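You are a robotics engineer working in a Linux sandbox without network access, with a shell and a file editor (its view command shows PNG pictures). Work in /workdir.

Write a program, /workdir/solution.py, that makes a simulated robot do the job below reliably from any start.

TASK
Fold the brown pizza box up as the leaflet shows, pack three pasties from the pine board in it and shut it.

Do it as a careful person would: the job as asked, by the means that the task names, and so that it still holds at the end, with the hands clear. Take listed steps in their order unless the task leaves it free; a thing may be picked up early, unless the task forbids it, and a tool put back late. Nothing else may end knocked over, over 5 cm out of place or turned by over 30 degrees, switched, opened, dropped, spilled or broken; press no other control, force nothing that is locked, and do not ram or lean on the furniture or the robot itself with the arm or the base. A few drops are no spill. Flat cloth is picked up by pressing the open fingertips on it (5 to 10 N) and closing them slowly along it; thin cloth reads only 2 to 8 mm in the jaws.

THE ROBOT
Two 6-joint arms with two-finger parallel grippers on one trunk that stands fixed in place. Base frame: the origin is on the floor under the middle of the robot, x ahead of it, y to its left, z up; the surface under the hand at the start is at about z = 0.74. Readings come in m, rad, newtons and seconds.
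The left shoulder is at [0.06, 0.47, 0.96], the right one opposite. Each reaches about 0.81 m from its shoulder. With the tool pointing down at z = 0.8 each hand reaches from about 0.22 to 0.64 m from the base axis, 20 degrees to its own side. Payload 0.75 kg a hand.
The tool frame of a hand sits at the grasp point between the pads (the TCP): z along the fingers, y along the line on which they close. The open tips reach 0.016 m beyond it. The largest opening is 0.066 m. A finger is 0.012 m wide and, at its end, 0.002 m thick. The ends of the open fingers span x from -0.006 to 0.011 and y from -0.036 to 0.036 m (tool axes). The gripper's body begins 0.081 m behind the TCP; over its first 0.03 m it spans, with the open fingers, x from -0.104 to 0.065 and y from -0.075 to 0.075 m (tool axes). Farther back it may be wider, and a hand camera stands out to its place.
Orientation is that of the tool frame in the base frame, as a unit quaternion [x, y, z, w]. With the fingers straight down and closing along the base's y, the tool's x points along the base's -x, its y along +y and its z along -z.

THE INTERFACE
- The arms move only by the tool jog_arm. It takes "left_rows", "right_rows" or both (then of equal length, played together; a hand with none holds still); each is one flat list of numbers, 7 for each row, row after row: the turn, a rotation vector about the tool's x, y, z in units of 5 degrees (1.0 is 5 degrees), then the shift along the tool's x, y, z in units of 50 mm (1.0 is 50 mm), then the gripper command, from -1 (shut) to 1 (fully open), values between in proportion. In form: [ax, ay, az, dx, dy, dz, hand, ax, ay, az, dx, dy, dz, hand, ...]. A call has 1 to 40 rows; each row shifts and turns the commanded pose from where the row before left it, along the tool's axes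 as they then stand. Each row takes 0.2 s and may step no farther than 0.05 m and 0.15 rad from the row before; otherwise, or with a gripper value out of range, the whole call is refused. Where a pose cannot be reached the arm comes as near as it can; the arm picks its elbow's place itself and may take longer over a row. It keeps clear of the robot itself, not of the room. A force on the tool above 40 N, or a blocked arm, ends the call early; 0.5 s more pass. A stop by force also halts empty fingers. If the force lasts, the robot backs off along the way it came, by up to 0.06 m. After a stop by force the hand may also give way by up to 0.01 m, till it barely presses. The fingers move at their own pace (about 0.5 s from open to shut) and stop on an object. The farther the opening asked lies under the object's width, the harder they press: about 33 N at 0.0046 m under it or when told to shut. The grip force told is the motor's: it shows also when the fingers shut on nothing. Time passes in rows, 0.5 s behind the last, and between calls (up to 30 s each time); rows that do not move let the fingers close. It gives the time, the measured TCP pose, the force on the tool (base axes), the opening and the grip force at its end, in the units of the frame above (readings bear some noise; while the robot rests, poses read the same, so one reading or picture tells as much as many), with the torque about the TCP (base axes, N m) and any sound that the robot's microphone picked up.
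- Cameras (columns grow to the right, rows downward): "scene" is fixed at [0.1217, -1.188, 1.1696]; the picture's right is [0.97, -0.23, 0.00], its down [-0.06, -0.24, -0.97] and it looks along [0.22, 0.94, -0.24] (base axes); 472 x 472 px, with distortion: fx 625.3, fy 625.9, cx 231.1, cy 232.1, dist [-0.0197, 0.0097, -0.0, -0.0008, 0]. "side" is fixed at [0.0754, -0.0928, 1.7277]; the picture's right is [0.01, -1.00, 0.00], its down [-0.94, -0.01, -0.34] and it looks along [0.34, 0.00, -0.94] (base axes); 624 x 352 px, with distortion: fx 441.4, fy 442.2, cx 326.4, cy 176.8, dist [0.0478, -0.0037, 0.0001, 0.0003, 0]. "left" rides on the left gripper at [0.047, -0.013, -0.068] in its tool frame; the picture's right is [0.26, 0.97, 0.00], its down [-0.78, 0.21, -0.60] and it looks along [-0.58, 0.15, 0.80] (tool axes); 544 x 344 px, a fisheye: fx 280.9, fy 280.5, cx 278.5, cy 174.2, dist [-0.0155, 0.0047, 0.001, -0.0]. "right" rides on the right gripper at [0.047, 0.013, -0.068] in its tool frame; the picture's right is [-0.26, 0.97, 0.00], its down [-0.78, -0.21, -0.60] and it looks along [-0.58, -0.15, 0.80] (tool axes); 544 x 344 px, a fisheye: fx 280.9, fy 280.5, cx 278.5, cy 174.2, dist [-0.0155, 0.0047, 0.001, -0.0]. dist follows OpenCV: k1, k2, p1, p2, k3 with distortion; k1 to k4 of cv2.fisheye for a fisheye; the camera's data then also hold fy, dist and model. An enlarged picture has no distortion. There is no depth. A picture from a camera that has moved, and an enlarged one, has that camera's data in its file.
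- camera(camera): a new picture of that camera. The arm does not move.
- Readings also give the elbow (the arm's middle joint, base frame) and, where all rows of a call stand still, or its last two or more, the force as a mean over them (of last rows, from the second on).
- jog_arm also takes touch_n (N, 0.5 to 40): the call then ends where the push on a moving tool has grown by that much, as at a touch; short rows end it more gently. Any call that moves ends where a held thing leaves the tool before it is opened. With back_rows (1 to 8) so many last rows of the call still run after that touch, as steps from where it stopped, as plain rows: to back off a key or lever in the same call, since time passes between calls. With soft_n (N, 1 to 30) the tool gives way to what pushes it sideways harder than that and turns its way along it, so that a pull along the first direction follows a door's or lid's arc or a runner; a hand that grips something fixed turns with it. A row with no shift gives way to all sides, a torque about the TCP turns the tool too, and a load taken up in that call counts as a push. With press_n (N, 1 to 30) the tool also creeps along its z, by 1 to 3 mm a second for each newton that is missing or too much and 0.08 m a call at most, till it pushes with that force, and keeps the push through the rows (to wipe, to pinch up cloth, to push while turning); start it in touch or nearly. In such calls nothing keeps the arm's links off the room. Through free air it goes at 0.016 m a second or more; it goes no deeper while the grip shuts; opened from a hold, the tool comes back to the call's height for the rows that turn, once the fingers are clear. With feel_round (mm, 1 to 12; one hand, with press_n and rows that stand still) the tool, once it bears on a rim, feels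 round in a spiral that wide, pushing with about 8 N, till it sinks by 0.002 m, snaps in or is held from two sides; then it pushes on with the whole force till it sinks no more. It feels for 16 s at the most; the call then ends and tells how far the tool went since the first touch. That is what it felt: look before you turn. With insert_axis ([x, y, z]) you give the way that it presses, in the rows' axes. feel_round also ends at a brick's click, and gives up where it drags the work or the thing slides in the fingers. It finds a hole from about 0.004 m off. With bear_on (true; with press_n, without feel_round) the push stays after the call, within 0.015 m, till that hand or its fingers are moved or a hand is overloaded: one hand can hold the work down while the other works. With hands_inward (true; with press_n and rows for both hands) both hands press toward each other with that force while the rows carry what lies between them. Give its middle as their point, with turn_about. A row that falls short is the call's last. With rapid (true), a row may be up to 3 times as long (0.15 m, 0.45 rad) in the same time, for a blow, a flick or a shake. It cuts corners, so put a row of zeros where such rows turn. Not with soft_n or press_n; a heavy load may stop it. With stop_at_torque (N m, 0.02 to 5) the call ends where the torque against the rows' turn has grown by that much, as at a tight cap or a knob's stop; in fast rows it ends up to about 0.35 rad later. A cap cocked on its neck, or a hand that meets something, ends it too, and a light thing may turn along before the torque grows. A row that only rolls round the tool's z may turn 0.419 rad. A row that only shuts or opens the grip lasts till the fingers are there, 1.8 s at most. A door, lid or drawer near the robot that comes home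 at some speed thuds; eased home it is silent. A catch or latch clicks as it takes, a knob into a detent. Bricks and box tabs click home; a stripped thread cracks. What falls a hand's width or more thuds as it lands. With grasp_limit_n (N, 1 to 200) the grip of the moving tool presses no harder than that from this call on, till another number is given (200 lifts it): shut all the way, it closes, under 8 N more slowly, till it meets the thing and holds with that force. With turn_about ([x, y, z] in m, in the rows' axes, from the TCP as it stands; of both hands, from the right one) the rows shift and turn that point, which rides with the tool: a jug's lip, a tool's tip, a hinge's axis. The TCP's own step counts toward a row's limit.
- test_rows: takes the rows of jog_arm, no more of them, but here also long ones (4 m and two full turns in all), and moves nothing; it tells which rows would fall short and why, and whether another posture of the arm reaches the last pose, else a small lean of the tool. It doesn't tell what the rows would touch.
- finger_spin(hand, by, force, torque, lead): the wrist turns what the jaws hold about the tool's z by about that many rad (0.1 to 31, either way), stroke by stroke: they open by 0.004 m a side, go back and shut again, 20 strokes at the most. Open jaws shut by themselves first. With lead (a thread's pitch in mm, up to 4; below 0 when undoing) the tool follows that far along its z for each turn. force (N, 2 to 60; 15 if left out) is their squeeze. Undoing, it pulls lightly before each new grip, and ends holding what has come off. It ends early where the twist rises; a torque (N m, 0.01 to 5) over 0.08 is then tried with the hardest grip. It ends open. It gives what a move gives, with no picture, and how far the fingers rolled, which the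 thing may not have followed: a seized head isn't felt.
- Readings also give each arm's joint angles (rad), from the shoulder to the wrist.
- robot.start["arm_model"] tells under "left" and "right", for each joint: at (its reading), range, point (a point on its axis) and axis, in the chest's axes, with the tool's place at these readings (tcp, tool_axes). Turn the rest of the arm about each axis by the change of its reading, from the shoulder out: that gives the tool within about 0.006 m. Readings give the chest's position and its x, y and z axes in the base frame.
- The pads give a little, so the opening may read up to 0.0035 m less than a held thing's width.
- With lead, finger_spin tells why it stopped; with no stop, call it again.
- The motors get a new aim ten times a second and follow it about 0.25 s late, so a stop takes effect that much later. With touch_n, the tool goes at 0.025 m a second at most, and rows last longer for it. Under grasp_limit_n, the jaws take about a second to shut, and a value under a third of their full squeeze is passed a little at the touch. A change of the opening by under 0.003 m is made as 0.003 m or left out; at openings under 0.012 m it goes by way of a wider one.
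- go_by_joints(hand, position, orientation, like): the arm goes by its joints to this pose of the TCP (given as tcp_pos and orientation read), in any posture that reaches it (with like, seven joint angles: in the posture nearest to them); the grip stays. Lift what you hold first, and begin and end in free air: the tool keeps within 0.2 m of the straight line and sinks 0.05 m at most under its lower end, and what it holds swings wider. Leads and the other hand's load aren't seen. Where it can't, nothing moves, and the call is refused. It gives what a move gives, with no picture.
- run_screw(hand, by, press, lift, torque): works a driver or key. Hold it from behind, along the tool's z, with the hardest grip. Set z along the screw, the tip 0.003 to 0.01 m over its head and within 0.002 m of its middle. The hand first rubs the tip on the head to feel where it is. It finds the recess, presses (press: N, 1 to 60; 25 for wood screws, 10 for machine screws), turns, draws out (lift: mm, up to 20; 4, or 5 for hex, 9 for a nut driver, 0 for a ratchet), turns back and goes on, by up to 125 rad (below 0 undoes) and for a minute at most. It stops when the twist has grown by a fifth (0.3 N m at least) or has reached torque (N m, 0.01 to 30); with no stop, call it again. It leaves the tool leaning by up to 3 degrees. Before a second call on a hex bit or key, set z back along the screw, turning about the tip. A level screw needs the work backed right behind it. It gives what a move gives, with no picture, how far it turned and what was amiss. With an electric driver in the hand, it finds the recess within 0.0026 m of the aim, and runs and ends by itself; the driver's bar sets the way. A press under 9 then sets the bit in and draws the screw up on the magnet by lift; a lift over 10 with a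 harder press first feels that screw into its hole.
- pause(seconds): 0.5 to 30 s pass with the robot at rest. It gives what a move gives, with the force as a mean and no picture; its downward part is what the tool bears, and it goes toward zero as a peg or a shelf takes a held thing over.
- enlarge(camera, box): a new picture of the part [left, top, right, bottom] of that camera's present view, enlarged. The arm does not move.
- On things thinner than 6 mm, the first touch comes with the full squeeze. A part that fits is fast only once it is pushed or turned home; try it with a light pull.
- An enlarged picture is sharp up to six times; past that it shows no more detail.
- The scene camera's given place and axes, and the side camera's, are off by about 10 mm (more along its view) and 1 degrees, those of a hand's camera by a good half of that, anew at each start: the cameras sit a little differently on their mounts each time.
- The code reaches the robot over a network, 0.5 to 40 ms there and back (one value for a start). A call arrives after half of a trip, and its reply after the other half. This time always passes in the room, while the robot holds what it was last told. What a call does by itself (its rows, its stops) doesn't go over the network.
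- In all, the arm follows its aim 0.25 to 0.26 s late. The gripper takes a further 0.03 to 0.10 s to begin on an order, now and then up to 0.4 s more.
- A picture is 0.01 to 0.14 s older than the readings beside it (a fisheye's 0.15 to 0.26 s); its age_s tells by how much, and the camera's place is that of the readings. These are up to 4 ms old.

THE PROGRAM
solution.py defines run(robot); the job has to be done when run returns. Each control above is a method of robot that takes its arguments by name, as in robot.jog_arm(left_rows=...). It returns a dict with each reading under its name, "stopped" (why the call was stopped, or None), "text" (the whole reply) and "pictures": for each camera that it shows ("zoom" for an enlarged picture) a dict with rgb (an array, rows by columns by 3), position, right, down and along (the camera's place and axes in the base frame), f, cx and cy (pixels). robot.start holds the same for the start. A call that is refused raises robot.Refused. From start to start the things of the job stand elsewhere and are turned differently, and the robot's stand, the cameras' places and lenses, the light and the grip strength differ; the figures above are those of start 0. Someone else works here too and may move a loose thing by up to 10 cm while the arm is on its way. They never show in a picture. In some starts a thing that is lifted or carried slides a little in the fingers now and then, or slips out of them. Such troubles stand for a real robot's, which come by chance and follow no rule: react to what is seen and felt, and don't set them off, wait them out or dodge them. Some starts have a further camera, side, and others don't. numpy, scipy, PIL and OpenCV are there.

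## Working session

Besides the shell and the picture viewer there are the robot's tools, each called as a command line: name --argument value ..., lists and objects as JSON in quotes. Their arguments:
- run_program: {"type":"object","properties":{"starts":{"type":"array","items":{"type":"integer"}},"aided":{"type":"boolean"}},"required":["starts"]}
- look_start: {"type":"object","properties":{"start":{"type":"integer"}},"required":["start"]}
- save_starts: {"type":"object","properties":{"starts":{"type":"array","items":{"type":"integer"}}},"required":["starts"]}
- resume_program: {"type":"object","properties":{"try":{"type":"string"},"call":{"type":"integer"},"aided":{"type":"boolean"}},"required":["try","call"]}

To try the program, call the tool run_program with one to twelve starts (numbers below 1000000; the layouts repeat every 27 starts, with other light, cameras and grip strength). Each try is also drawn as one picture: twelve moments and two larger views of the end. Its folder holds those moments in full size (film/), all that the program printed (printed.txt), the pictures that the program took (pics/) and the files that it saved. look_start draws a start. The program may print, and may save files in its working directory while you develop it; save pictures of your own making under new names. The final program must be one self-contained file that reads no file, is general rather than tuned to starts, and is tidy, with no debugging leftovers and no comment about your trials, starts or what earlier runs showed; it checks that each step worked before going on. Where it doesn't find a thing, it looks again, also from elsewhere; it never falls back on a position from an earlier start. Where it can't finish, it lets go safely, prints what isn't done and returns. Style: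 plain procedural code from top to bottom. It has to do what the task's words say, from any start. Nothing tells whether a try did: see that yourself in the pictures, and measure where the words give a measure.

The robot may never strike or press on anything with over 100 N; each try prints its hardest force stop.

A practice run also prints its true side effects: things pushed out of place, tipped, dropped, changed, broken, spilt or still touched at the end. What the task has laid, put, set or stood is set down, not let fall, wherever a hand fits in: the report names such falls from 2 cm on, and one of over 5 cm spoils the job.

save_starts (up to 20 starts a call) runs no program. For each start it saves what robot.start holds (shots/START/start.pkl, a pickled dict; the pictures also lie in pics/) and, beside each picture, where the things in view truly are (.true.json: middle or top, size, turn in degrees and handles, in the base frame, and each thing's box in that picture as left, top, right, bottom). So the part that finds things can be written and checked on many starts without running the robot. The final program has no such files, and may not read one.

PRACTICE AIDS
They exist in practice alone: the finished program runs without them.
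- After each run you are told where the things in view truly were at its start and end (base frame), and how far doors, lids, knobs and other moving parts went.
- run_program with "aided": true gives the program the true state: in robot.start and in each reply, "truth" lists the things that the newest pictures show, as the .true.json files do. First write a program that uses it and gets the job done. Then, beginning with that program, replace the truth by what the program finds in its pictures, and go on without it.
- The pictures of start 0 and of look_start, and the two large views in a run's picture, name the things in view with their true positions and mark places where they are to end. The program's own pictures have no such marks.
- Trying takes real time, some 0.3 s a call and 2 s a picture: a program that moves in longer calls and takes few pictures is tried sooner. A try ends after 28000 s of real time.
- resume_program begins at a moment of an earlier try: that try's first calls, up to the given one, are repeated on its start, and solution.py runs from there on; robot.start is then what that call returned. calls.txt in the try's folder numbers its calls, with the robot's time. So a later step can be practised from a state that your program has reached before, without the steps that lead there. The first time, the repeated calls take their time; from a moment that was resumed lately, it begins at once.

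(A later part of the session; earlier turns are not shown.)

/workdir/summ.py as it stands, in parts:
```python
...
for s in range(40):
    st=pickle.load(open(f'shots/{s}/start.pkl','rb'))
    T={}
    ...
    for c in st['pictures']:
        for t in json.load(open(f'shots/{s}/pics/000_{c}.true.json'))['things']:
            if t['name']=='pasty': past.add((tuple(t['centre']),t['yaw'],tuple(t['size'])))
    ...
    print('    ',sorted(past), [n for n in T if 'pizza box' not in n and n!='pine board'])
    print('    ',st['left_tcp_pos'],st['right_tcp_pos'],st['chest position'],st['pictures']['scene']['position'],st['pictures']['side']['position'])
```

View /workdir/m_side0.png

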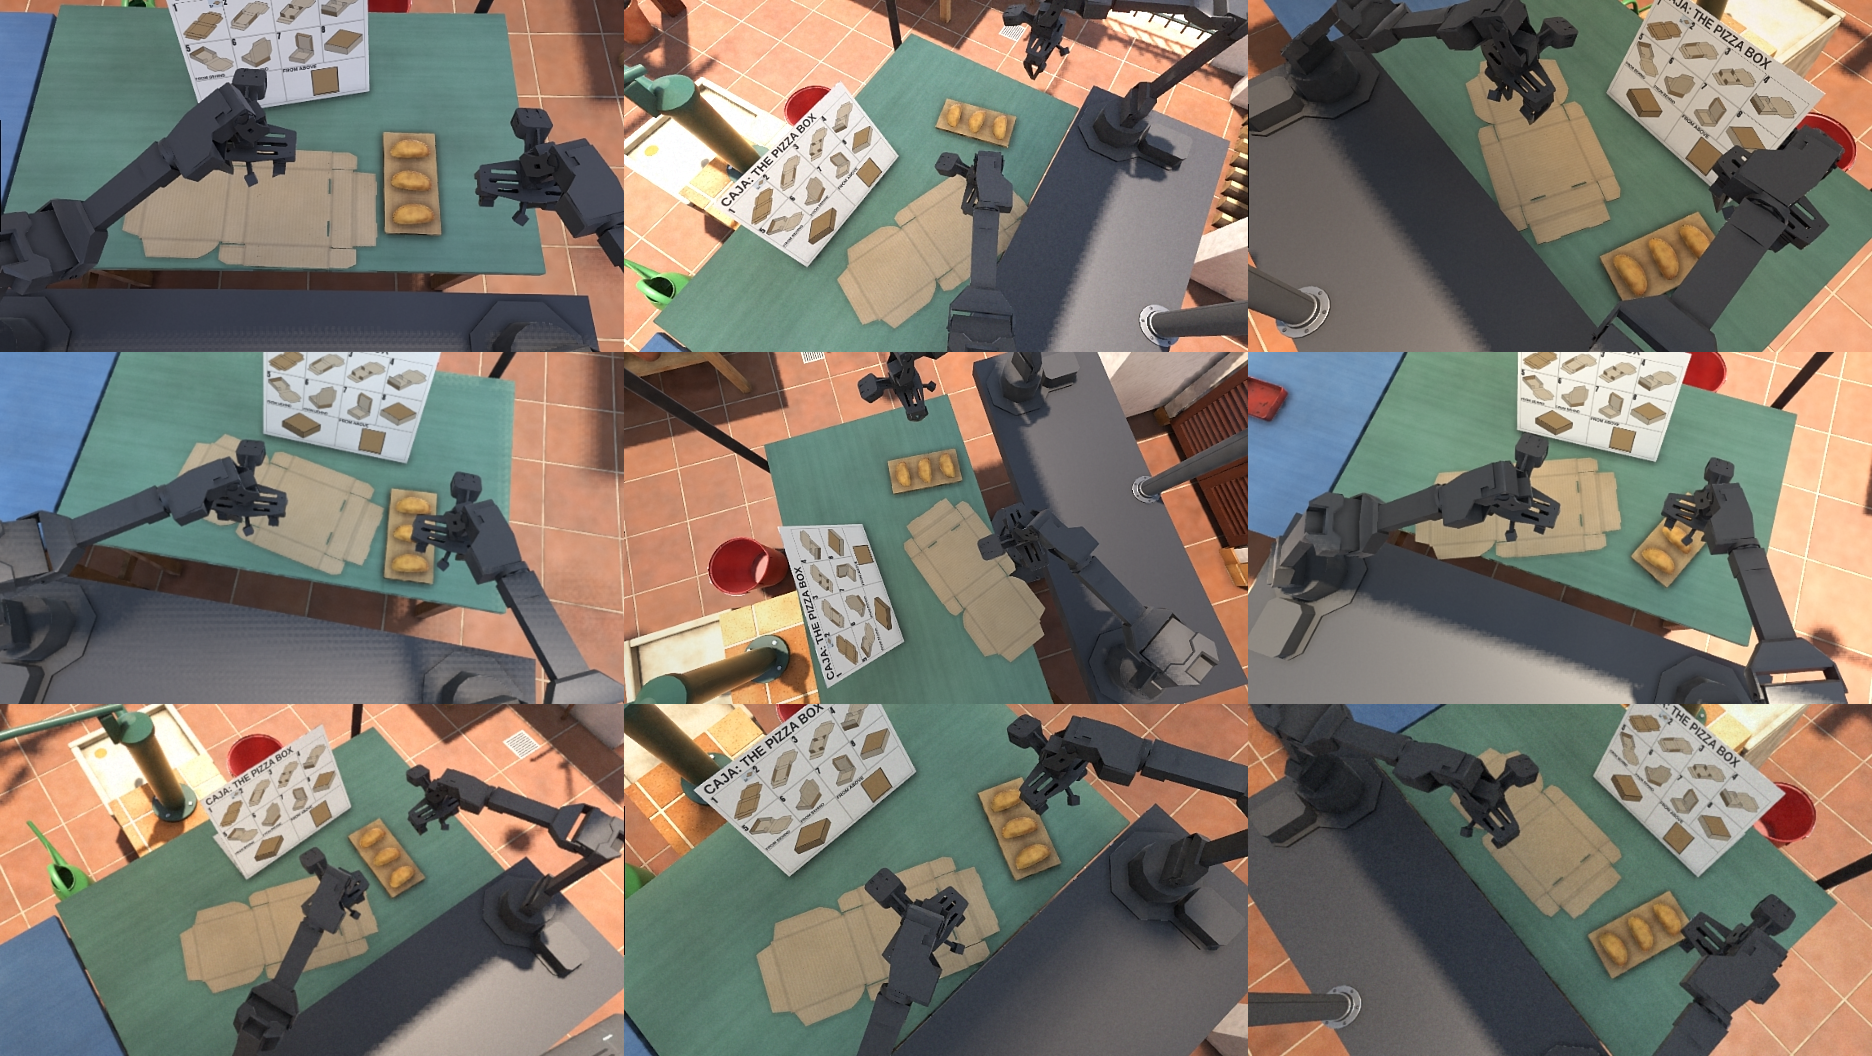

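View /workdir/m_scene0.png

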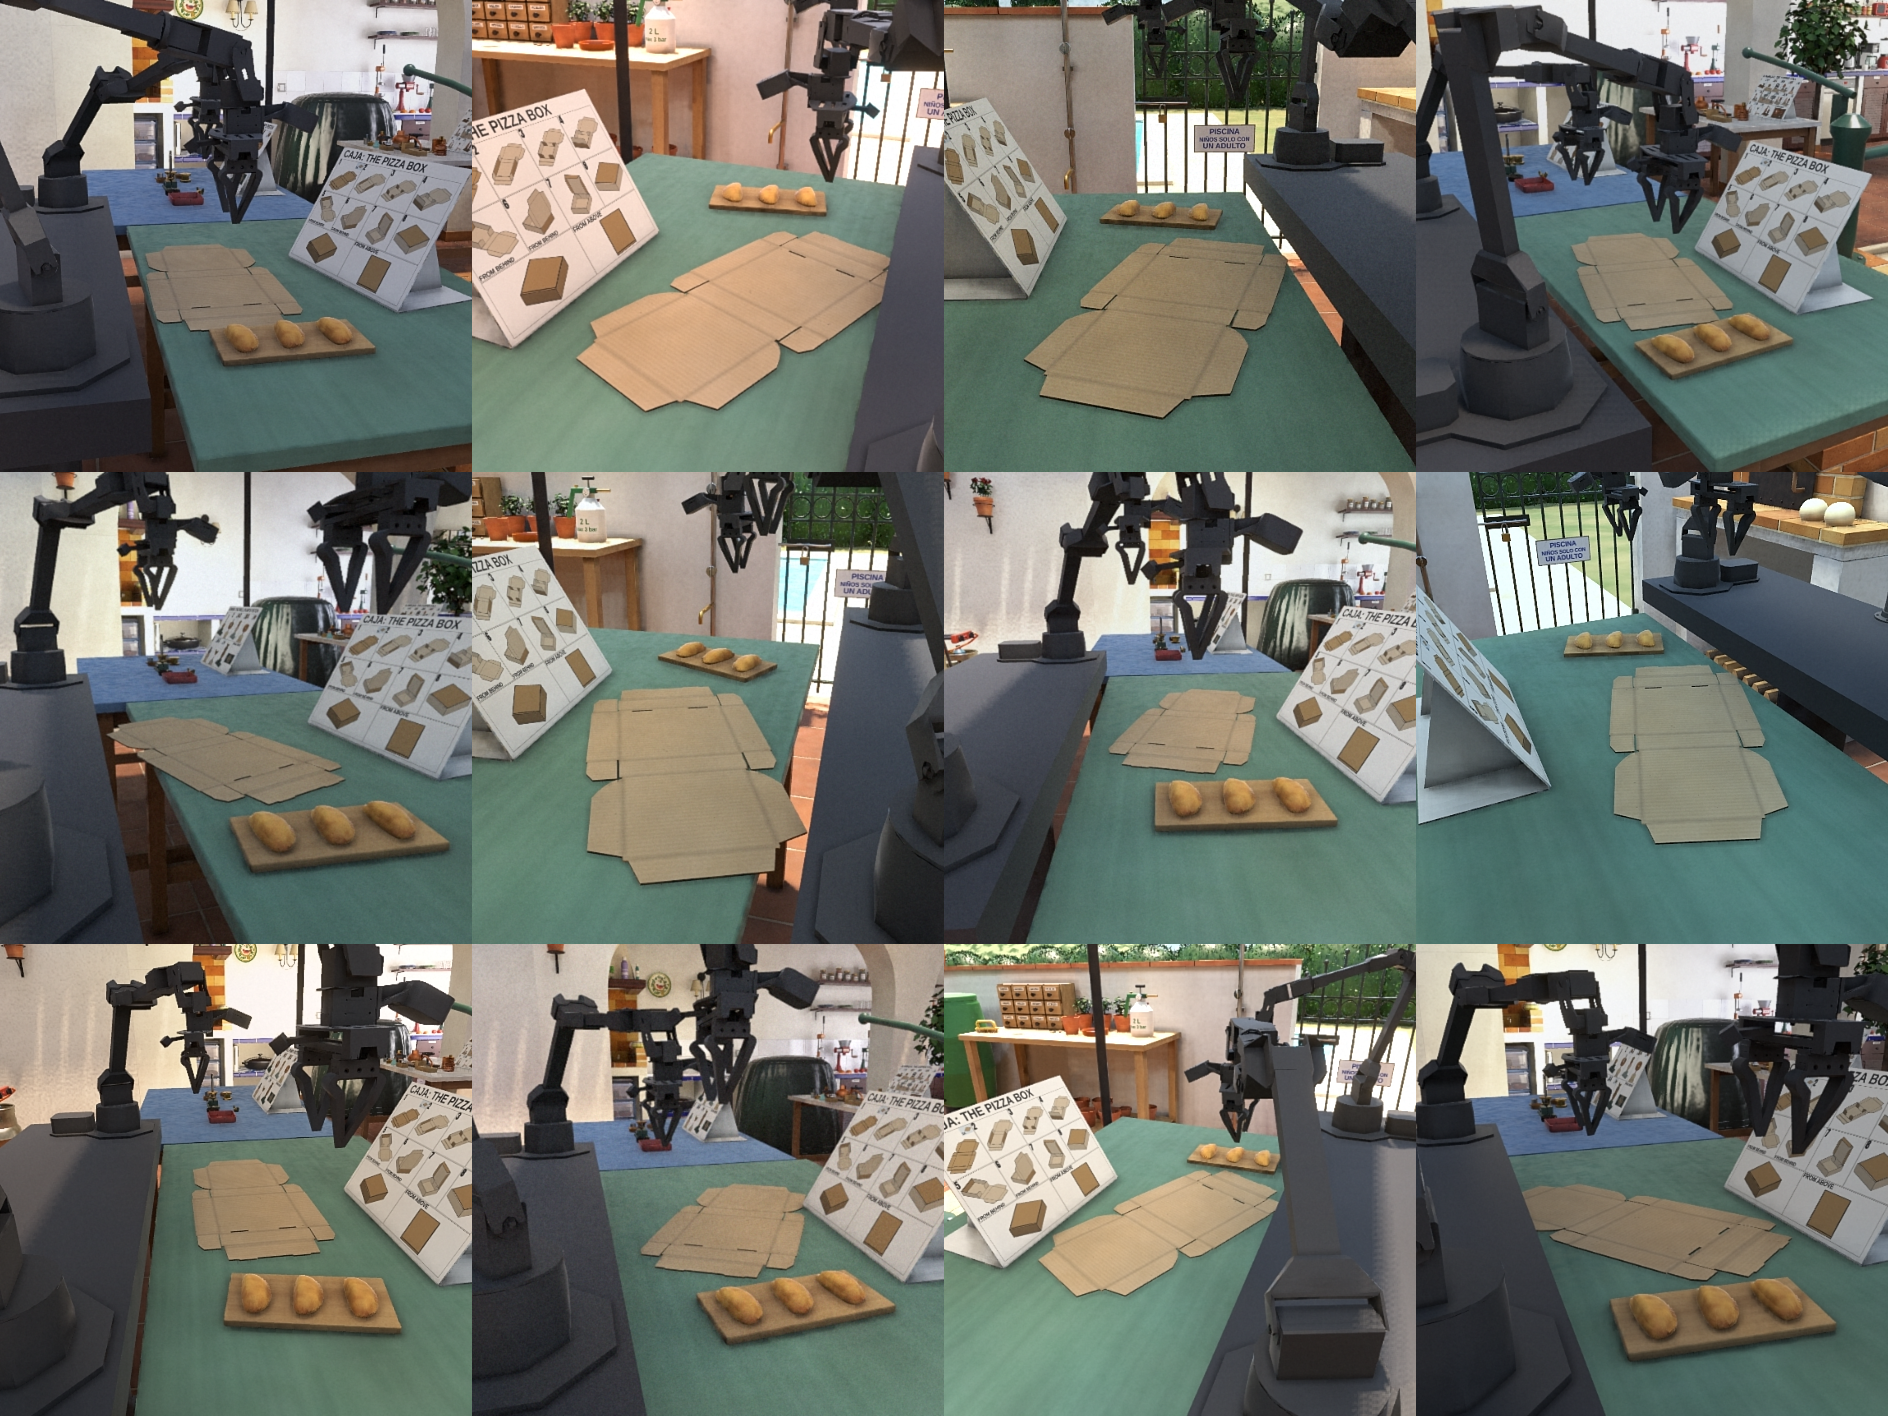

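```bash
cd /workdir; cat > solution.py <<'E'
import numpy as np
from PIL import Image
def run(robot):
    print([a for a in dir(robot) if not a.startswith('_')])
    for t in robot.start.get('truth',[]): print(t)
    r=robot.enlarge(camera='side', box=[70,0,300,175])
    print(r['text'])
    print({k:v for k,v in r['pictures']['zoom'].items() if k!='rgb'}, r['pictures']['zoom']['rgb'].shape)
    r=robot.enlarge(camera='side', box=[80,30,190,120])
    r=robot.enlarge(camera='side', box=[150,0,260,90])
    r=robot.enlarge(camera='side', box=[100,80,210,170])
    r=robot.enlarge(camera='side', box=[180,40,290,130])
    r=robot.enlarge(camera='side', box=[120,140,390,330])
    r=robot.enlarge(camera='scene', box=[180,180,420,390])
    for t in r.get('truth',[]): print(t)
E
```

```text
(no output)
```

run_program --starts '[7]' --aided true

```text
start 7: the program ran to its end; ended at 0 s after 7 calls; force stops 0; side effects: none; picture: runs/003_start7/film.png
truly, at the start (base frame, m): brown pizza box middle [0.361, 0.013, 0.741], turned -22.0 degrees; pasty middle [0.44, -0.384, 0.764], turned -108.0 degrees; brown pizza box inside top [0.362, 0.015, 0.743], turned -22.0 degrees; pasty middle [0.365, -0.354, 0.764], turned -116.0 degrees; pasty middle [0.291, -0.325, 0.764], turned -105.0 degrees; pine board middle [0.365, -0.354, 0.746], turned -111.0 degrees; brown pizza box left side middle [0.254, 0.056, 0.741], turned to 0.0 degrees (shut 90.0, open 0.0); brown pizza box left front ear middle [0.209, -0.058, 0.741], turned to -0.0 degrees (shut 90.0, open 0.0); brown pizza box front wall middle [0.317, -0.099, 0.741], turned to -0.0 degrees (shut 90.0, open 0.0); brown pizza box wall top middle [0.307, -0.124, 0.741], turned to -0.0 degrees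 (shut 90.0, open 0.0); brown pizza box inner wall middle [0.297, -0.149, 0.741], turned to 0.0 degrees (shut 90.0, open 0.0); brown pizza box left back ear middle [0.298, 0.168, 0.741], turned to 0.0 degrees (shut 90.0, open 0.0); brown pizza box back wall middle [0.406, 0.126, 0.741], turned to -0.0 degrees (shut 90.0, open 0.0); brown pizza box right front ear middle [0.423, -0.143, 0.741], turned to -0.0 degrees (shut 90.0, open 0.0); brown pizza box right side middle [0.469, -0.029, 0.741], turned to 0.0 degrees (shut 90.0, open 0.0); brown pizza box right back ear middle [0.513, 0.083, 0.741], turned to 0.0 degrees (shut 90.0, open 0.0)
truly, at the end (base frame, m): brown pizza box middle [0.361, 0.013, 0.741], turned -22.0 degrees; pasty middle [0.44, -0.384, 0.764], turned -108.0 degrees; brown pizza box inside top [0.362, 0.015, 0.743], turned -22.0 degrees; pasty middle [0.365, -0.354, 0.764], turned -116.0 degrees; pasty middle [0.291, -0.325, 0.764], turned -105.0 degrees; pine board middle [0.365, -0.354, 0.746], turned -111.0 degrees; brown pizza box left side middle [0.254, 0.056, 0.741], turned to 0.0 degrees (shut 90.0, open 0.0); brown pizza box left front ear middle [0.209, -0.058, 0.741], turned to -0.0 degrees (shut 90.0, open 0.0); brown pizza box front wall middle [0.317, -0.099, 0.741], turned to -0.0 degrees (shut 90.0, open 0.0); brown pizza box wall top middle [0.307, -0.124, 0.741], turned to -0.0 degrees (shut 90.0, open 0.0); brown pizza box inner wall middle [0.297, -0.149, 0.741], turned to 0.0 degrees (shut 90.0, open 0.0); brown pizza box left back ear middle [0.298, 0.168, 0.741], turned to 0.0 degrees (shut 90.0, open 0.0); brown pizza box back wall middle [0.406, 0.126, 0.741], turned to -0.0 degrees (shut 90.0, open 0.0); brown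 pizza box right front ear middle [0.423, -0.143, 0.741], turned to -0.0 degrees (shut 90.0, open 0.0); brown pizza box right side middle [0.469, -0.029, 0.741], turned to 0.0 degrees (shut 90.0, open 0.0); brown pizza box right back ear middle [0.513, 0.083, 0.741], turned to 0.0 degrees (shut 90.0, open 0.0)
truly, parts that move: brown pizza box left side turns from 90 (shut) to 0 (open) degrees: 0 at the start, 0 to 0 on the way, 0 at the end; brown pizza box left front ear turns from 90 (shut) to 0 (open) degrees: -0 at the start, -0 to -0 on the way, -0 at the end; brown pizza box front wall turns from 90 (shut) to 0 (open) degrees: -0 at the start, -0 to -0 on the way, -0 at the end; brown pizza box wall top turns from 90 (shut) to 0 (open) degrees: -0 at the start, -0 to -0 on the way, -0 at the end; brown pizza box inner wall turns from 90 (shut) to 0 (open) degrees: 0 at the start, 0 to 0 on the way, 0 at the end; brown pizza box left back ear turns from 90 (shut) to 0 (open) degrees: 0 at the start, 0 to 0 on the way, 0 at the end; brown pizza box back wall turns from 90 (shut) to 0 (open) degrees: -0 at the start, -0 to -0 on the way, -0 at the end; brown pizza box right front ear turns from 90 (shut) to 0 (open) degrees: -0 at the start, -0 to -0 on the way, -0 at the end
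pasty', 'centre': [0.365, -0.354, 0.764], 'size': [0.094, 0.046, 0.024], 'yaw': -116.0, 'tilt': 0, 'foot_top_z': [0.752, 0.775]}
{'name': 'pasty', 'centre': [0.291, -0.325, 0.764], 'size': [0.094, 0.046, 0.024], 'yaw': -105.0, 'tilt': 0, 'foot_top_z': [0.752, 0.775]}
{'name': 'pine board', 'centre': [0.365, -0.354, 0.746], 'size': [0.125, 0.25, 0.012], 'yaw': -111.0, 'tilt': 0, 'foot_top_z': [0.74, 0.752]}
{'name': 'brown pizza box left side', 'centre': [0.254, 0.056, 0.741], 'moves': 'turns', 'axis': [0.37, 0.93, 0.0], 'pivot': [0.276, 0.047, 0.741], 'now': 0.0, 'shut_open': [90.0, 0.0]}
{'name': 'brown pizza box left front ear', 'centre': [0.209, -0.058, 0.741], 'handles': [[0.209, -0.083, 0.741]], 'moves': 'turns', 'axis': [-0.93, 0.37, 0.0], 'pivot': [0.219, -0.03, 0.741], 'now': -0.0, 'shut_open': [90.0, 0.0]}
{'name': 'brown pizza box front wall', 'centre': [0.317, -0.099, 0.741], 'moves': 'turns', 'axis': [-0.93, 0.37, 0.0], 'pivot': [0.326, -0.076, 0.741], 'now': -0.0, 'shut_open': [90.0, 0.0]}
{'name': 'brown pizza box wall top', 'centre': [0.307, -0.124, 0.741], 'moves': 'turns', 'axis': [-0.93, 0.37, 0.0], 'pivot': [0.308, -0.121, 0.741], 'now': -0.0, 'shut_open': [90.0, 0.0]}
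{'name': 'brown pizza box inner wall', 'centre': [0.297, -0.149, 0.741], 'handles': [[0.291, -0.164, 0.741]], 'moves': 'turns', 'axis': [-0.93, 0.37, 0.0], 'pivot': [0.305, -0.127, 0.741], 'now': 0.0, 'shut_open': [90.0, 0.0]}
{'name': 'brown pizza box left back ear', 'centre': [0.298, 0.168, 0.741], 'handles': [[0.315, 0.183, 0.741]], 'moves': 'turns', 'axis': [0.93, -0.37, 0.0], 'pivot': [0.287, 0.143, 0.741], 'now': 0.0, 'shut_open': [90.0, 0.0]}
{'name': 'brown pizza box back wall', 'centre': [0.406, 0.126, 0.741], 'moves': 'turns', 'axis': [0.93, -0.37, 0.0], 'pivot': [0.397, 0.103, 0.741], 'now': -0.0, 'shut_open': [90.0, 0.0]}
{'name': 'brown pizza box right front ear', 'centre': [0.423, -0.143, 0.741], 'handles': [[0.411, -0.163, 0.741]], 'moves': 'turns', 'axis': [-0.93, 0.37, 0.0], 'pivot': [0.435, -0.116, 0.741], 'now': -0.0, 'shut_open': [90.0, 0.0]}
{'name': 'brown pizza box right side', 'centre': [0.469, -0.029, 0.741], 'moves': 'turns', 'axis': [-0.37, -0.93, 0.0], 'pivot': [0.446, -0.02, 0.741], 'now': 0.0, 'shut_open': [90.0, 0.0]}
{'name': 'brown pizza box right back ear', 'centre': [0.513, 0.083, 0.741], 'handles': [[0.516, 0.103, 0.741]], 'moves': 'turns', 'axis': [0.93, -0.37, 0.0], 'pivot': [0.504, 0.057, 0.741], 'now': 0.0, 'shut_open': [90.0, 0.0]}
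```

```bash
cd /workdir; ls -R runs/003_start7; head -c 2500 runs/003_start7/printed.txt; cat runs/003_start7/calls.txt
```

```text
runs/003_start7:
calls.txt
film
film.png
pics
printed.txt
solution.py

runs/003_start7/film:
00_0s.png
01_0s.png
02_0s.png
03_0s.png
04_0s.png
05_0s.png
06_0s.png
07_0s.png
08_0s.png
09_0s.png
10_0s.png
11_0s.png

runs/003_start7/pics:
000_left.json
000_left.png
000_right.json
000_right.png
000_scene.json
000_scene.png
000_side.json
000_side.png
001_zoom.json
001_zoom.png
002_zoom.json
002_zoom.png
003_zoom.json
003_zoom.png
004_zoom.json
004_zoom.png
005_zoom.json
005_zoom.png
006_zoom.json
006_zoom.png
007_zoom.json
007_zoom.png
['Refused', 'start']
{'name': 'brown pizza box', 'centre': [0.361, 0.013, 0.741], 'size': [0.183, 0.193, 0.003], 'yaw': -22.0, 'tilt': 0, 'foot_top_z': [0.74, 0.743]}
{'name': 'pasty', 'centre': [0.44, -0.384, 0.764], 'size': [0.094, 0.046, 0.024], 'yaw': -108.0, 'tilt': 0, 'foot_top_z': [0.752, 0.775]}
{'name': 'brown pizza box inside', 'top': [0.362, 0.015, 0.743], 'size': [0.156, 0.156], 'yaw': -22.0}
{'name': 'pasty', 'centre': [0.365, -0.354, 0.764], 'size': [0.094, 0.046, 0.024], 'yaw': -116.0, 'tilt': 0, 'foot_top_z': [0.752, 0.775]}
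{'name': 'pasty', 'centre': [0.291, -0.325, 0.764], 'size': [0.094, 0.046, 0.024], 'yaw': -105.0, 'tilt': 0, 'foot_top_z': [0.752, 0.775]}
{'name': 'pine board', 'centre': [0.365, -0.354, 0.746], 'size': [0.125, 0.25, 0.012], 'yaw': -111.0, 'tilt': 0, 'foot_top_z': [0.74, 0.752]}
{'name': 'brown pizza box left side', 'centre': [0.254, 0.056, 0.741], 'moves': 'turns', 'axis': [0.37, 0.93, 0.0], 'pivot': [0.276, 0.047, 0.741], 'now': 0.0, 'shut_open': [90.0, 0.0]}
{'name': 'brown pizza box left front ear', 'centre': [0.209, -0.058, 0.741], 'handles': [[0.209, -0.083, 0.741]], 'moves': 'turns', 'axis': [-0.93, 0.37, 0.0], 'pivot': [0.219, -0.03, 0.741], 'now': -0.0, 'shut_open': [90.0, 0.0]}
{'name': 'brown pizza box front wall', 'centre': [0.317, -0.099, 0.741], 'moves': 'turns', 'axis': [-0.93, 0.37, 0.0], 'pivot': [0.326, -0.076, 0.741], 'now': -0.0, 'shut_open': [90.0, 0.0]}
{'name': 'brown pizza box wall top', 'centre': [0.307, -0.124, 0.741], 'moves': 'turns', 'axis': [-0.93, 0.37, 0.0], 'pivot': [0.308, -0.121, 0.741], 'now': -0.0, 'shut_open': [90.0, 0.0]}
{'name': 'brown pizza box inner wall', 'centre': [0.297, -0.149, 0.741], 'handles': [[0.291, -0.164, 0.741]], 'moves': 'turns', 'axis': [-0.93, 0.37, 0.0], 'pivot': [0.305, -0.127, 0.741], 'now': 0.0, 'shut_open': [90.0, 0.0]}
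{'name': 'brown pizza box left back ear', 'centre': [0.298, 0.168, 0.741], 'handles': [[0.315, 0.183, 0.741]], 'moves': 'turns', 'axis': [0.93, -0.37, 0.0], 'pivot': [0.287, 0.143, 0.741], 'now': 0.0, 'shut_open': [90.0, 0.0]}
{'name': 'brown pizza box back wall', 'centre': [0.406, 0.126, 0.741], 'moves': 'turns', 'axis': [0.93, -0.37, 0.0], 'pivot': [0.397, 0.103, 0.741], 'now': -0.0, 'shut_open': [90.0, 0.0]}
{'name': 'brown pizza box right front ear', 'centre': [0.423, -0.143, 0.741], 'handles': [[0.411, -0.163, 0.741]], 'moves': 'turns', 'axis': [-0.93, 0.37, 0.0], 'pivot': [0.435, -0.116, 0.741], 'now': -0.0, 'shut_open': [90.0, 0.0]}
1 0.1 s enlarge
2 0.1 s enlarge
3 0.1 s enlarge
4 0.1 s enlarge
5 0.1 s enlarge
6 0.1 s enlarge
7 0.2 s enlarge
```

View /workdir/runs/003_start7/pics/001_zoom.png

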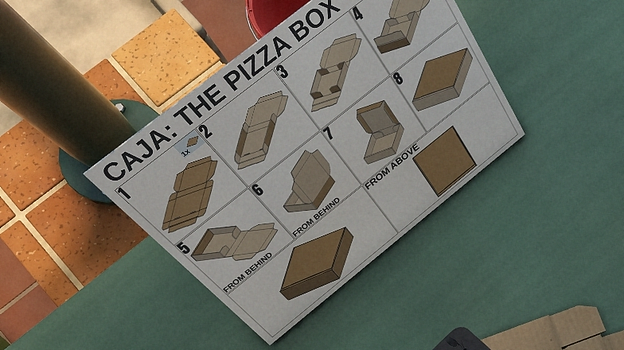

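View /workdir/runs/003_start7/pics/007_zoom.png

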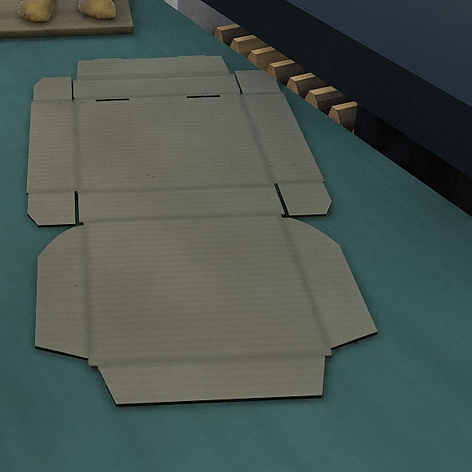

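View /workdir/runs/003_start7/film.png

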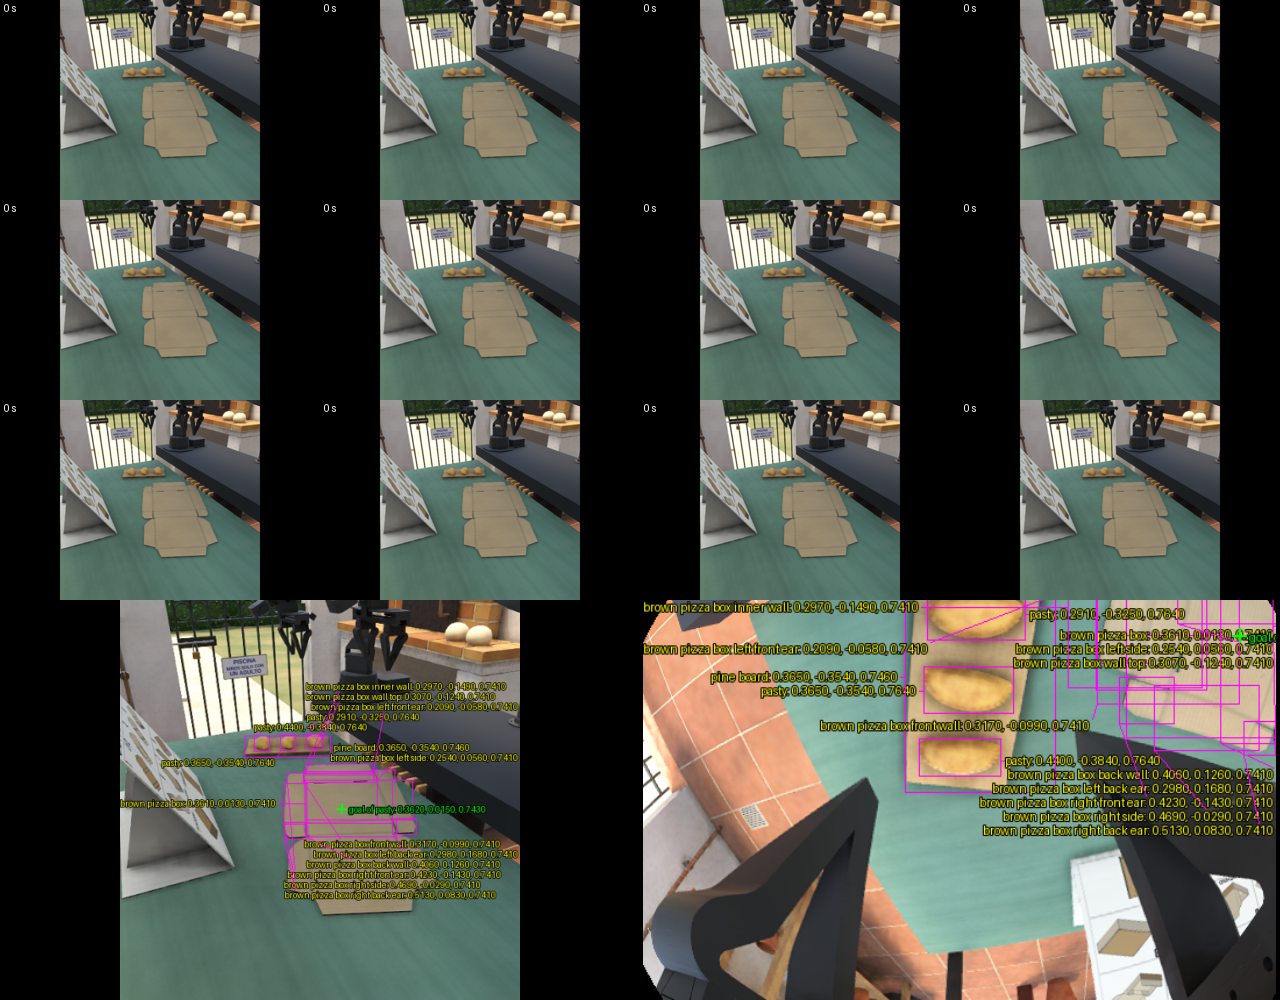

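```bash
cd /workdir; python3 - <<'E'
import cv2, json, numpy as np
d='runs/003_start7/pics/'
def K(n):
    j=json.load(open(d+n+'.json'))
    R=np.array([j['right'],j['down'],j['along']])
    return np.array([[j['f'],0,j['cx']],[0,j.get('fy',j['f']),j['cy']],[0,0,1]])@R
K1=K('001_zoom')
src=np.float32([[83,165],[398,-55],[524,135],[271,344]])
W,H=1800,1300
Hm=cv2.getPerspectiveTransform(src,np.float32([[0,0],[W,0],[W,H],[0,H]]))
out=cv2.warpPerspective(cv2.imread(d+'001_zoom.png'),Hm,(W,H),flags=cv2.INTER_CUBIC)
for n in ['005_zoom','004_zoom','003_zoom','002_zoom']:
    im=cv2.imread(d+n+'.png')
    Hn=Hm@K1@np.linalg.inv(K(n))
    w=cv2.warpPerspective(im,Hn,(W,H),flags=cv2.INTER_CUBIC)
    m=cv2.warpPerspective(np.ones(im.shape[:2],np.uint8),Hn,(W,H),flags=0)
    m=cv2.erode(m,np.ones((9,9)))
    out[m>0]=w[m>0]
cv2.imwrite('leaf.png',np.clip(out*1.5,0,255).astype(np.uint8))
E
```

```text
(no output)
```

View /workdir/leaf.png

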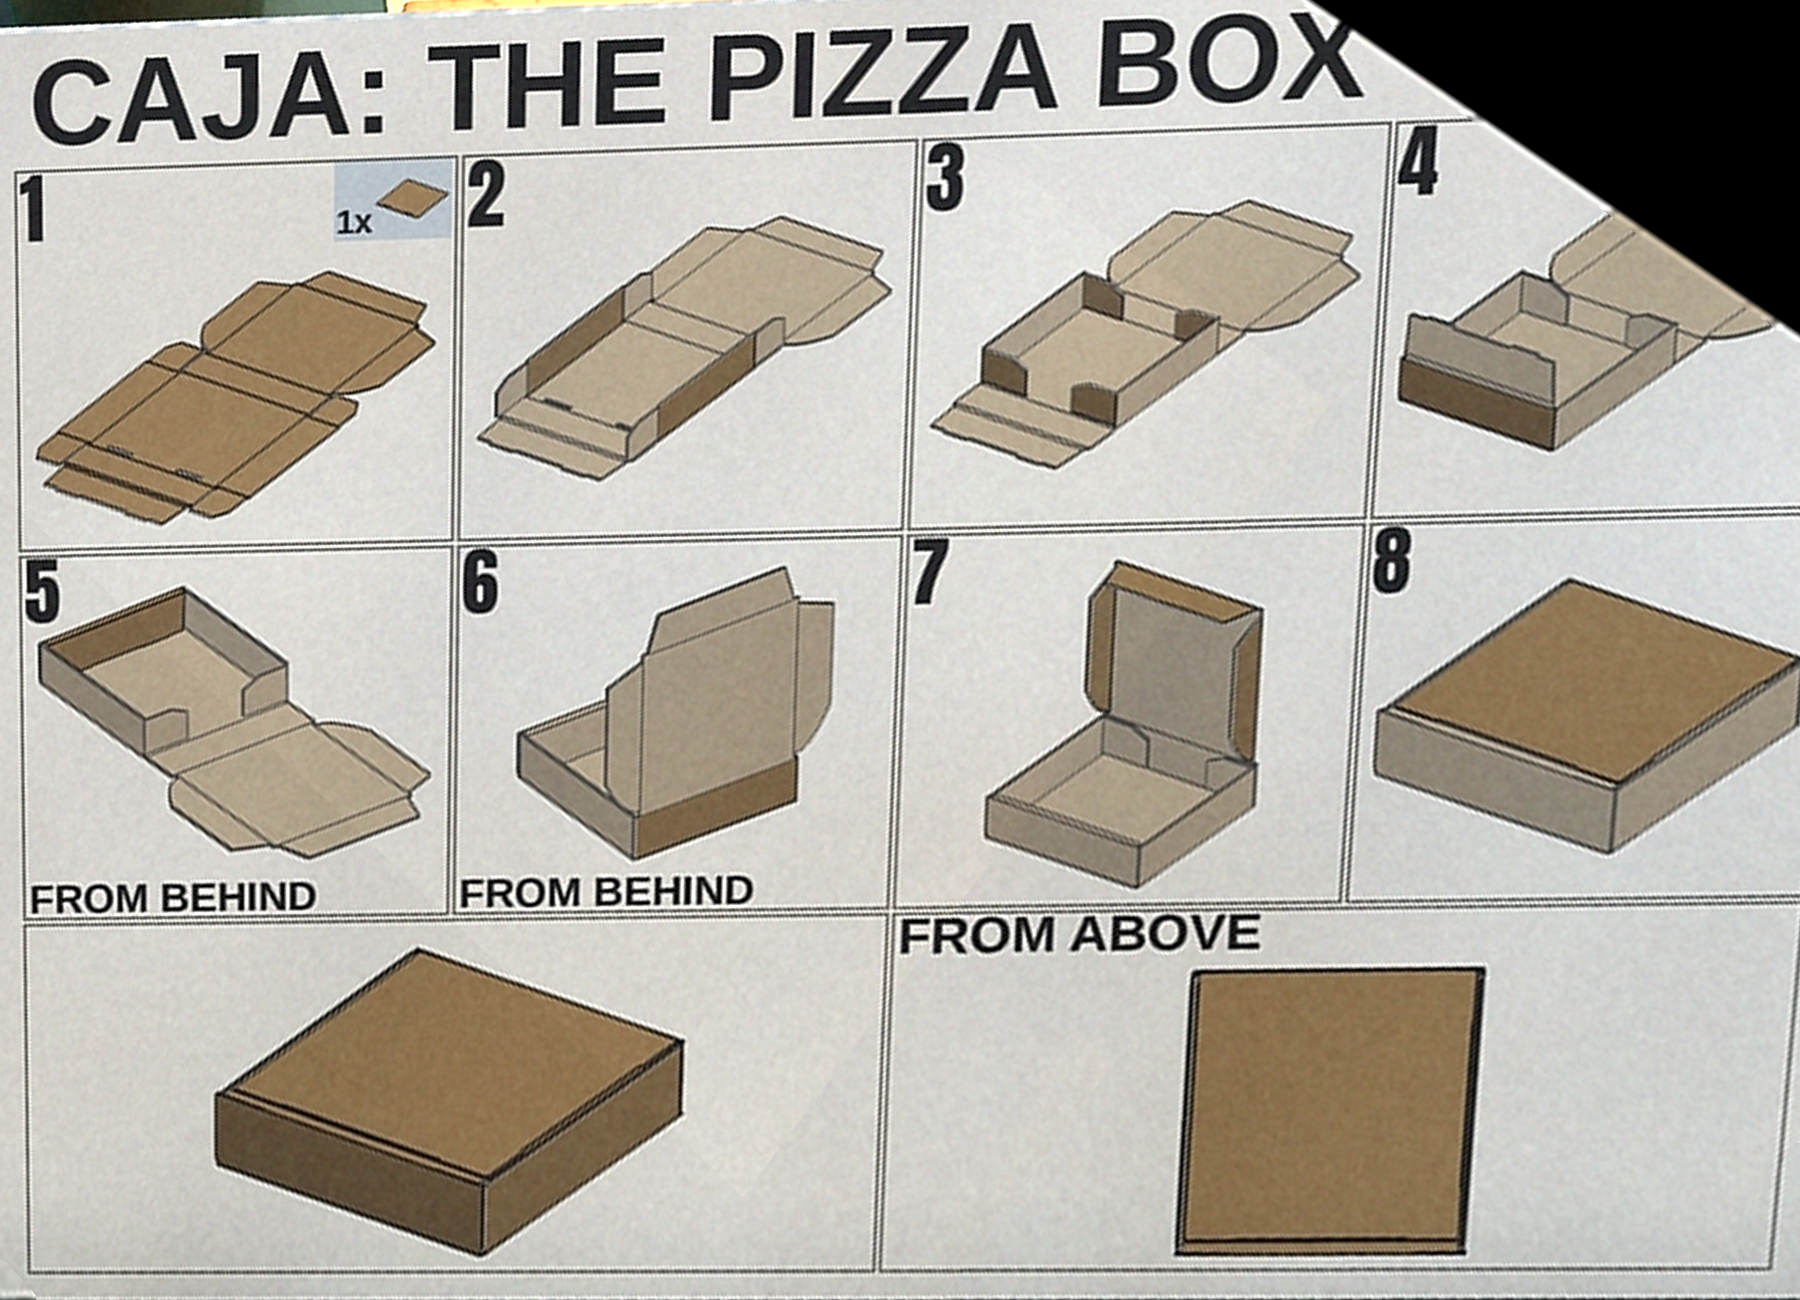

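```bash
cd /workdir; mkdir -p dev; cat > dev/cam.py <<'E'
import numpy as np, cv2, json, pickle
def project(p, P):
    P=np.asarray(P,float)
    R=np.array([p['right'],p['down'],p['along']],float)
    q=(P-np.asarray(p['position'],float))@R.T
    f=p['f']; fy=p.get('fy',f); d=p.get('dist'); m=p.get('model')
    if m=='fisheye':
        r=np.hypot(q[...,0],q[...,1]); th=np.arctan2(r,q[...,2]); t2=th*th
        s=th*(1+t2*(d[0]+t2*(d[1]+t2*(d[2]+t2*d[3]))))/np.maximum(r,1e-9)
        x=q[...,0]*s; y=q[...,1]*s
    else:
        z=np.maximum(q[...,2],1e-3); x=q[...,0]/z; y=q[...,1]/z
        if d is not None:
            r2=x*x+y*y; k=1+r2*(d[0]+r2*(d[1]+r2*d[4]))
            x,y=x*k+2*d[2]*x*y+d[3]*(r2+2*x*x), y*k+d[2]*(r2+2*y*y)+2*d[3]*x*y
    return np.stack([p['cx']+f*x,p['cy']+fy*y],-1)
def load(path):
    j=json.load(open(path+'.json')); j['rgb']=cv2.imread(path+'.png')[:,:,::-1].copy(); return j
def top(p, c, yaw, ur, vr, res, z=0.743):
    u=np.arange(ur[0],ur[1],res); v=np.arange(vr[0],vr[1],res)
    V,U=np.meshgrid(v[::-1],u[::-1])
    cs,sn=np.cos(yaw),np.sin(yaw)
    P=np.stack([c[0]+cs*U-sn*V,c[1]+sn*U+cs*V,np.full_like(U,z)],-1)
    m=project(p,P).astype(np.float32)
    return cv2.remap(p['rgb'],m[...,0],m[...,1],cv2.INTER_LINEAR)
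E
cat > dev/tops.py <<'E'
import sys; sys.path.insert(0,'dev')
from cam import *
ims=[]
for s in range(27):
    st=pickle.load(open(f'shots/{s}/start.pkl','rb'))
    im=top(st['pictures']['side'],(0,0),0,(0.05,0.9),(-0.6,0.6),0.0026,0.74)
    for x in np.arange(0.1,0.9,0.1): 
        r=int((0.9-x)/0.0026); im[r,::4]=255
    for y in np.arange(-0.5,0.6,0.1): 
        r=int((0.6-y)/0.0026); im[::4,r]=255
    cv2.putText(im,str(s),(5,25),0,0.8,(255,255,0),2)
    ims.append(im)
ims.append(ims[0]*0)
for k,sl in enumerate((ims[:16],ims[16:])):
    cv2.imwrite(f'tops{k}.png',np.vstack([np.hstack(sl[i:i+4]) for i in range(0,len(sl),4)])[:,:,::-1])
for s in range(27,40):
    st=pickle.load(open(f'shots/{s}/start.pkl','rb'))
    names=set()
    for c in st['pictures']:
        for t in json.load(open(f'shots/{s}/pics/000_{c}.true.json'))['things']:
            if t['name'] in('brown pizza box','pine board') or 'pizza' not in t['name'] and t['name']!='pasty': names.add((t['name'],tuple(t.get('centre',())),t.get('yaw')))
    print(s,list(st['pictures']),names,st['pictures']['scene']['position'],st['pictures']['scene']['rgb'].shape,st['pictures']['left']['f'])
E
python3 dev/tops.py
```

```text
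27 ['scene', 'right', 'left', 'side'] {('brown pizza box', (0.374, -0.015, 0.741), -1.0)} [ 0.013  -1.1231  1.2913] (472, 472, 3) 280.9
28 ['scene', 'right', 'left', 'side'] {('pine board', (0.459, -0.338, 0.746), -77.0), ('brown pizza box', (0.329, -0.002, 0.741), -23.0)} [0.2893 0.8184 1.249 ] (472, 472, 3) 280.9
29 ['scene', 'right', 'left', 'side'] {('brown pizza box', (0.353, 0.025, 0.741), -19.0), ('pine board', (0.395, -0.332, 0.746), -104.0)} [0.314  0.8544 1.2648] (472, 472, 3) 280.9
30 ['scene', 'right', 'left', 'side'] {('pine board', (0.442, -0.323, 0.746), -87.0), ('brown pizza box', (0.464, -0.033, 0.741), -12.0)} [0.043  0.7615 1.2061] (472, 472, 3) 280.9
31 ['scene', 'right', 'left', 'side'] {('pine board', (0.45, -0.309, 0.746), -96.0), ('brown pizza box', (0.423, 0.022, 0.741), 19.0)} [ 0.1748 -0.8124  1.1551] (472, 472, 3) 280.9
32 ['scene', 'right', 'left', 'side'] {('brown pizza box', (0.423, 0.028, 0.741), 24.0), ('pine board', (0.445, -0.341, 0.746), -114.0)} [ 0.0947 -0.7827  1.2405] (472, 472, 3) 280.9
33 ['scene', 'right', 'left', 'side'] {('pine board', (0.436, -0.298, 0.746), -92.0), ('brown pizza box', (0.399, 0.026, 0.741), -18.0)} [-0.0155 -1.1343  1.1875] (472, 472, 3) 280.9
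34 ['scene', 'right', 'left', 'side'] {('brown pizza box', (0.361, 0.013, 0.741), -22.0), ('pine board', (0.365, -0.354, 0.746), -111.0)} [0.293  0.8706 1.1789] (472, 472, 3) 280.9
35 ['scene', 'right', 'left', 'side'] {('pine board', (0.43, -0.31, 0.746), -102.0), ('brown pizza box', (0.404, 0.031, 0.741), 1.0)} [0.0202 1.1268 1.2776] (472, 472, 3) 280.9
36 ['scene', 'right', 'left', 'side'] {('brown pizza box', (0.42, -0.002, 0.741), -29.0), ('pine board', (0.419, -0.313, 0.746), -86.0)} [ 0.1002 -0.8441  1.2413] (472, 472, 3) 280.9
37 ['scene', 'right', 'left', 'side'] {('pine board', (0.369, -0.336, 0.746), -87.0), ('brown pizza box', (0.374, -0.042, 0.741), -24.0)} [0.2285 0.8331 1.1882] (472, 472, 3) 280.9
38 ['scene', 'right', 'left', 'side'] {('pine board', (0.376, -0.321, 0.746), -95.0), ('brown pizza box', (0.412, -0.026, 0.741), 37.0)} [ 0.9122 -0.6669  1.1274] (472, 472, 3) 280.9
39 ['scene', 'right', 'left', 'side'] {('pine board', (0.424, -0.296, 0.746), -90.0), ('brown pizza box', (0.407, 0.0, 0.741), 10.0)} [ 0.2897 -0.8571  1.0593] (472, 472, 3) 280.9
```

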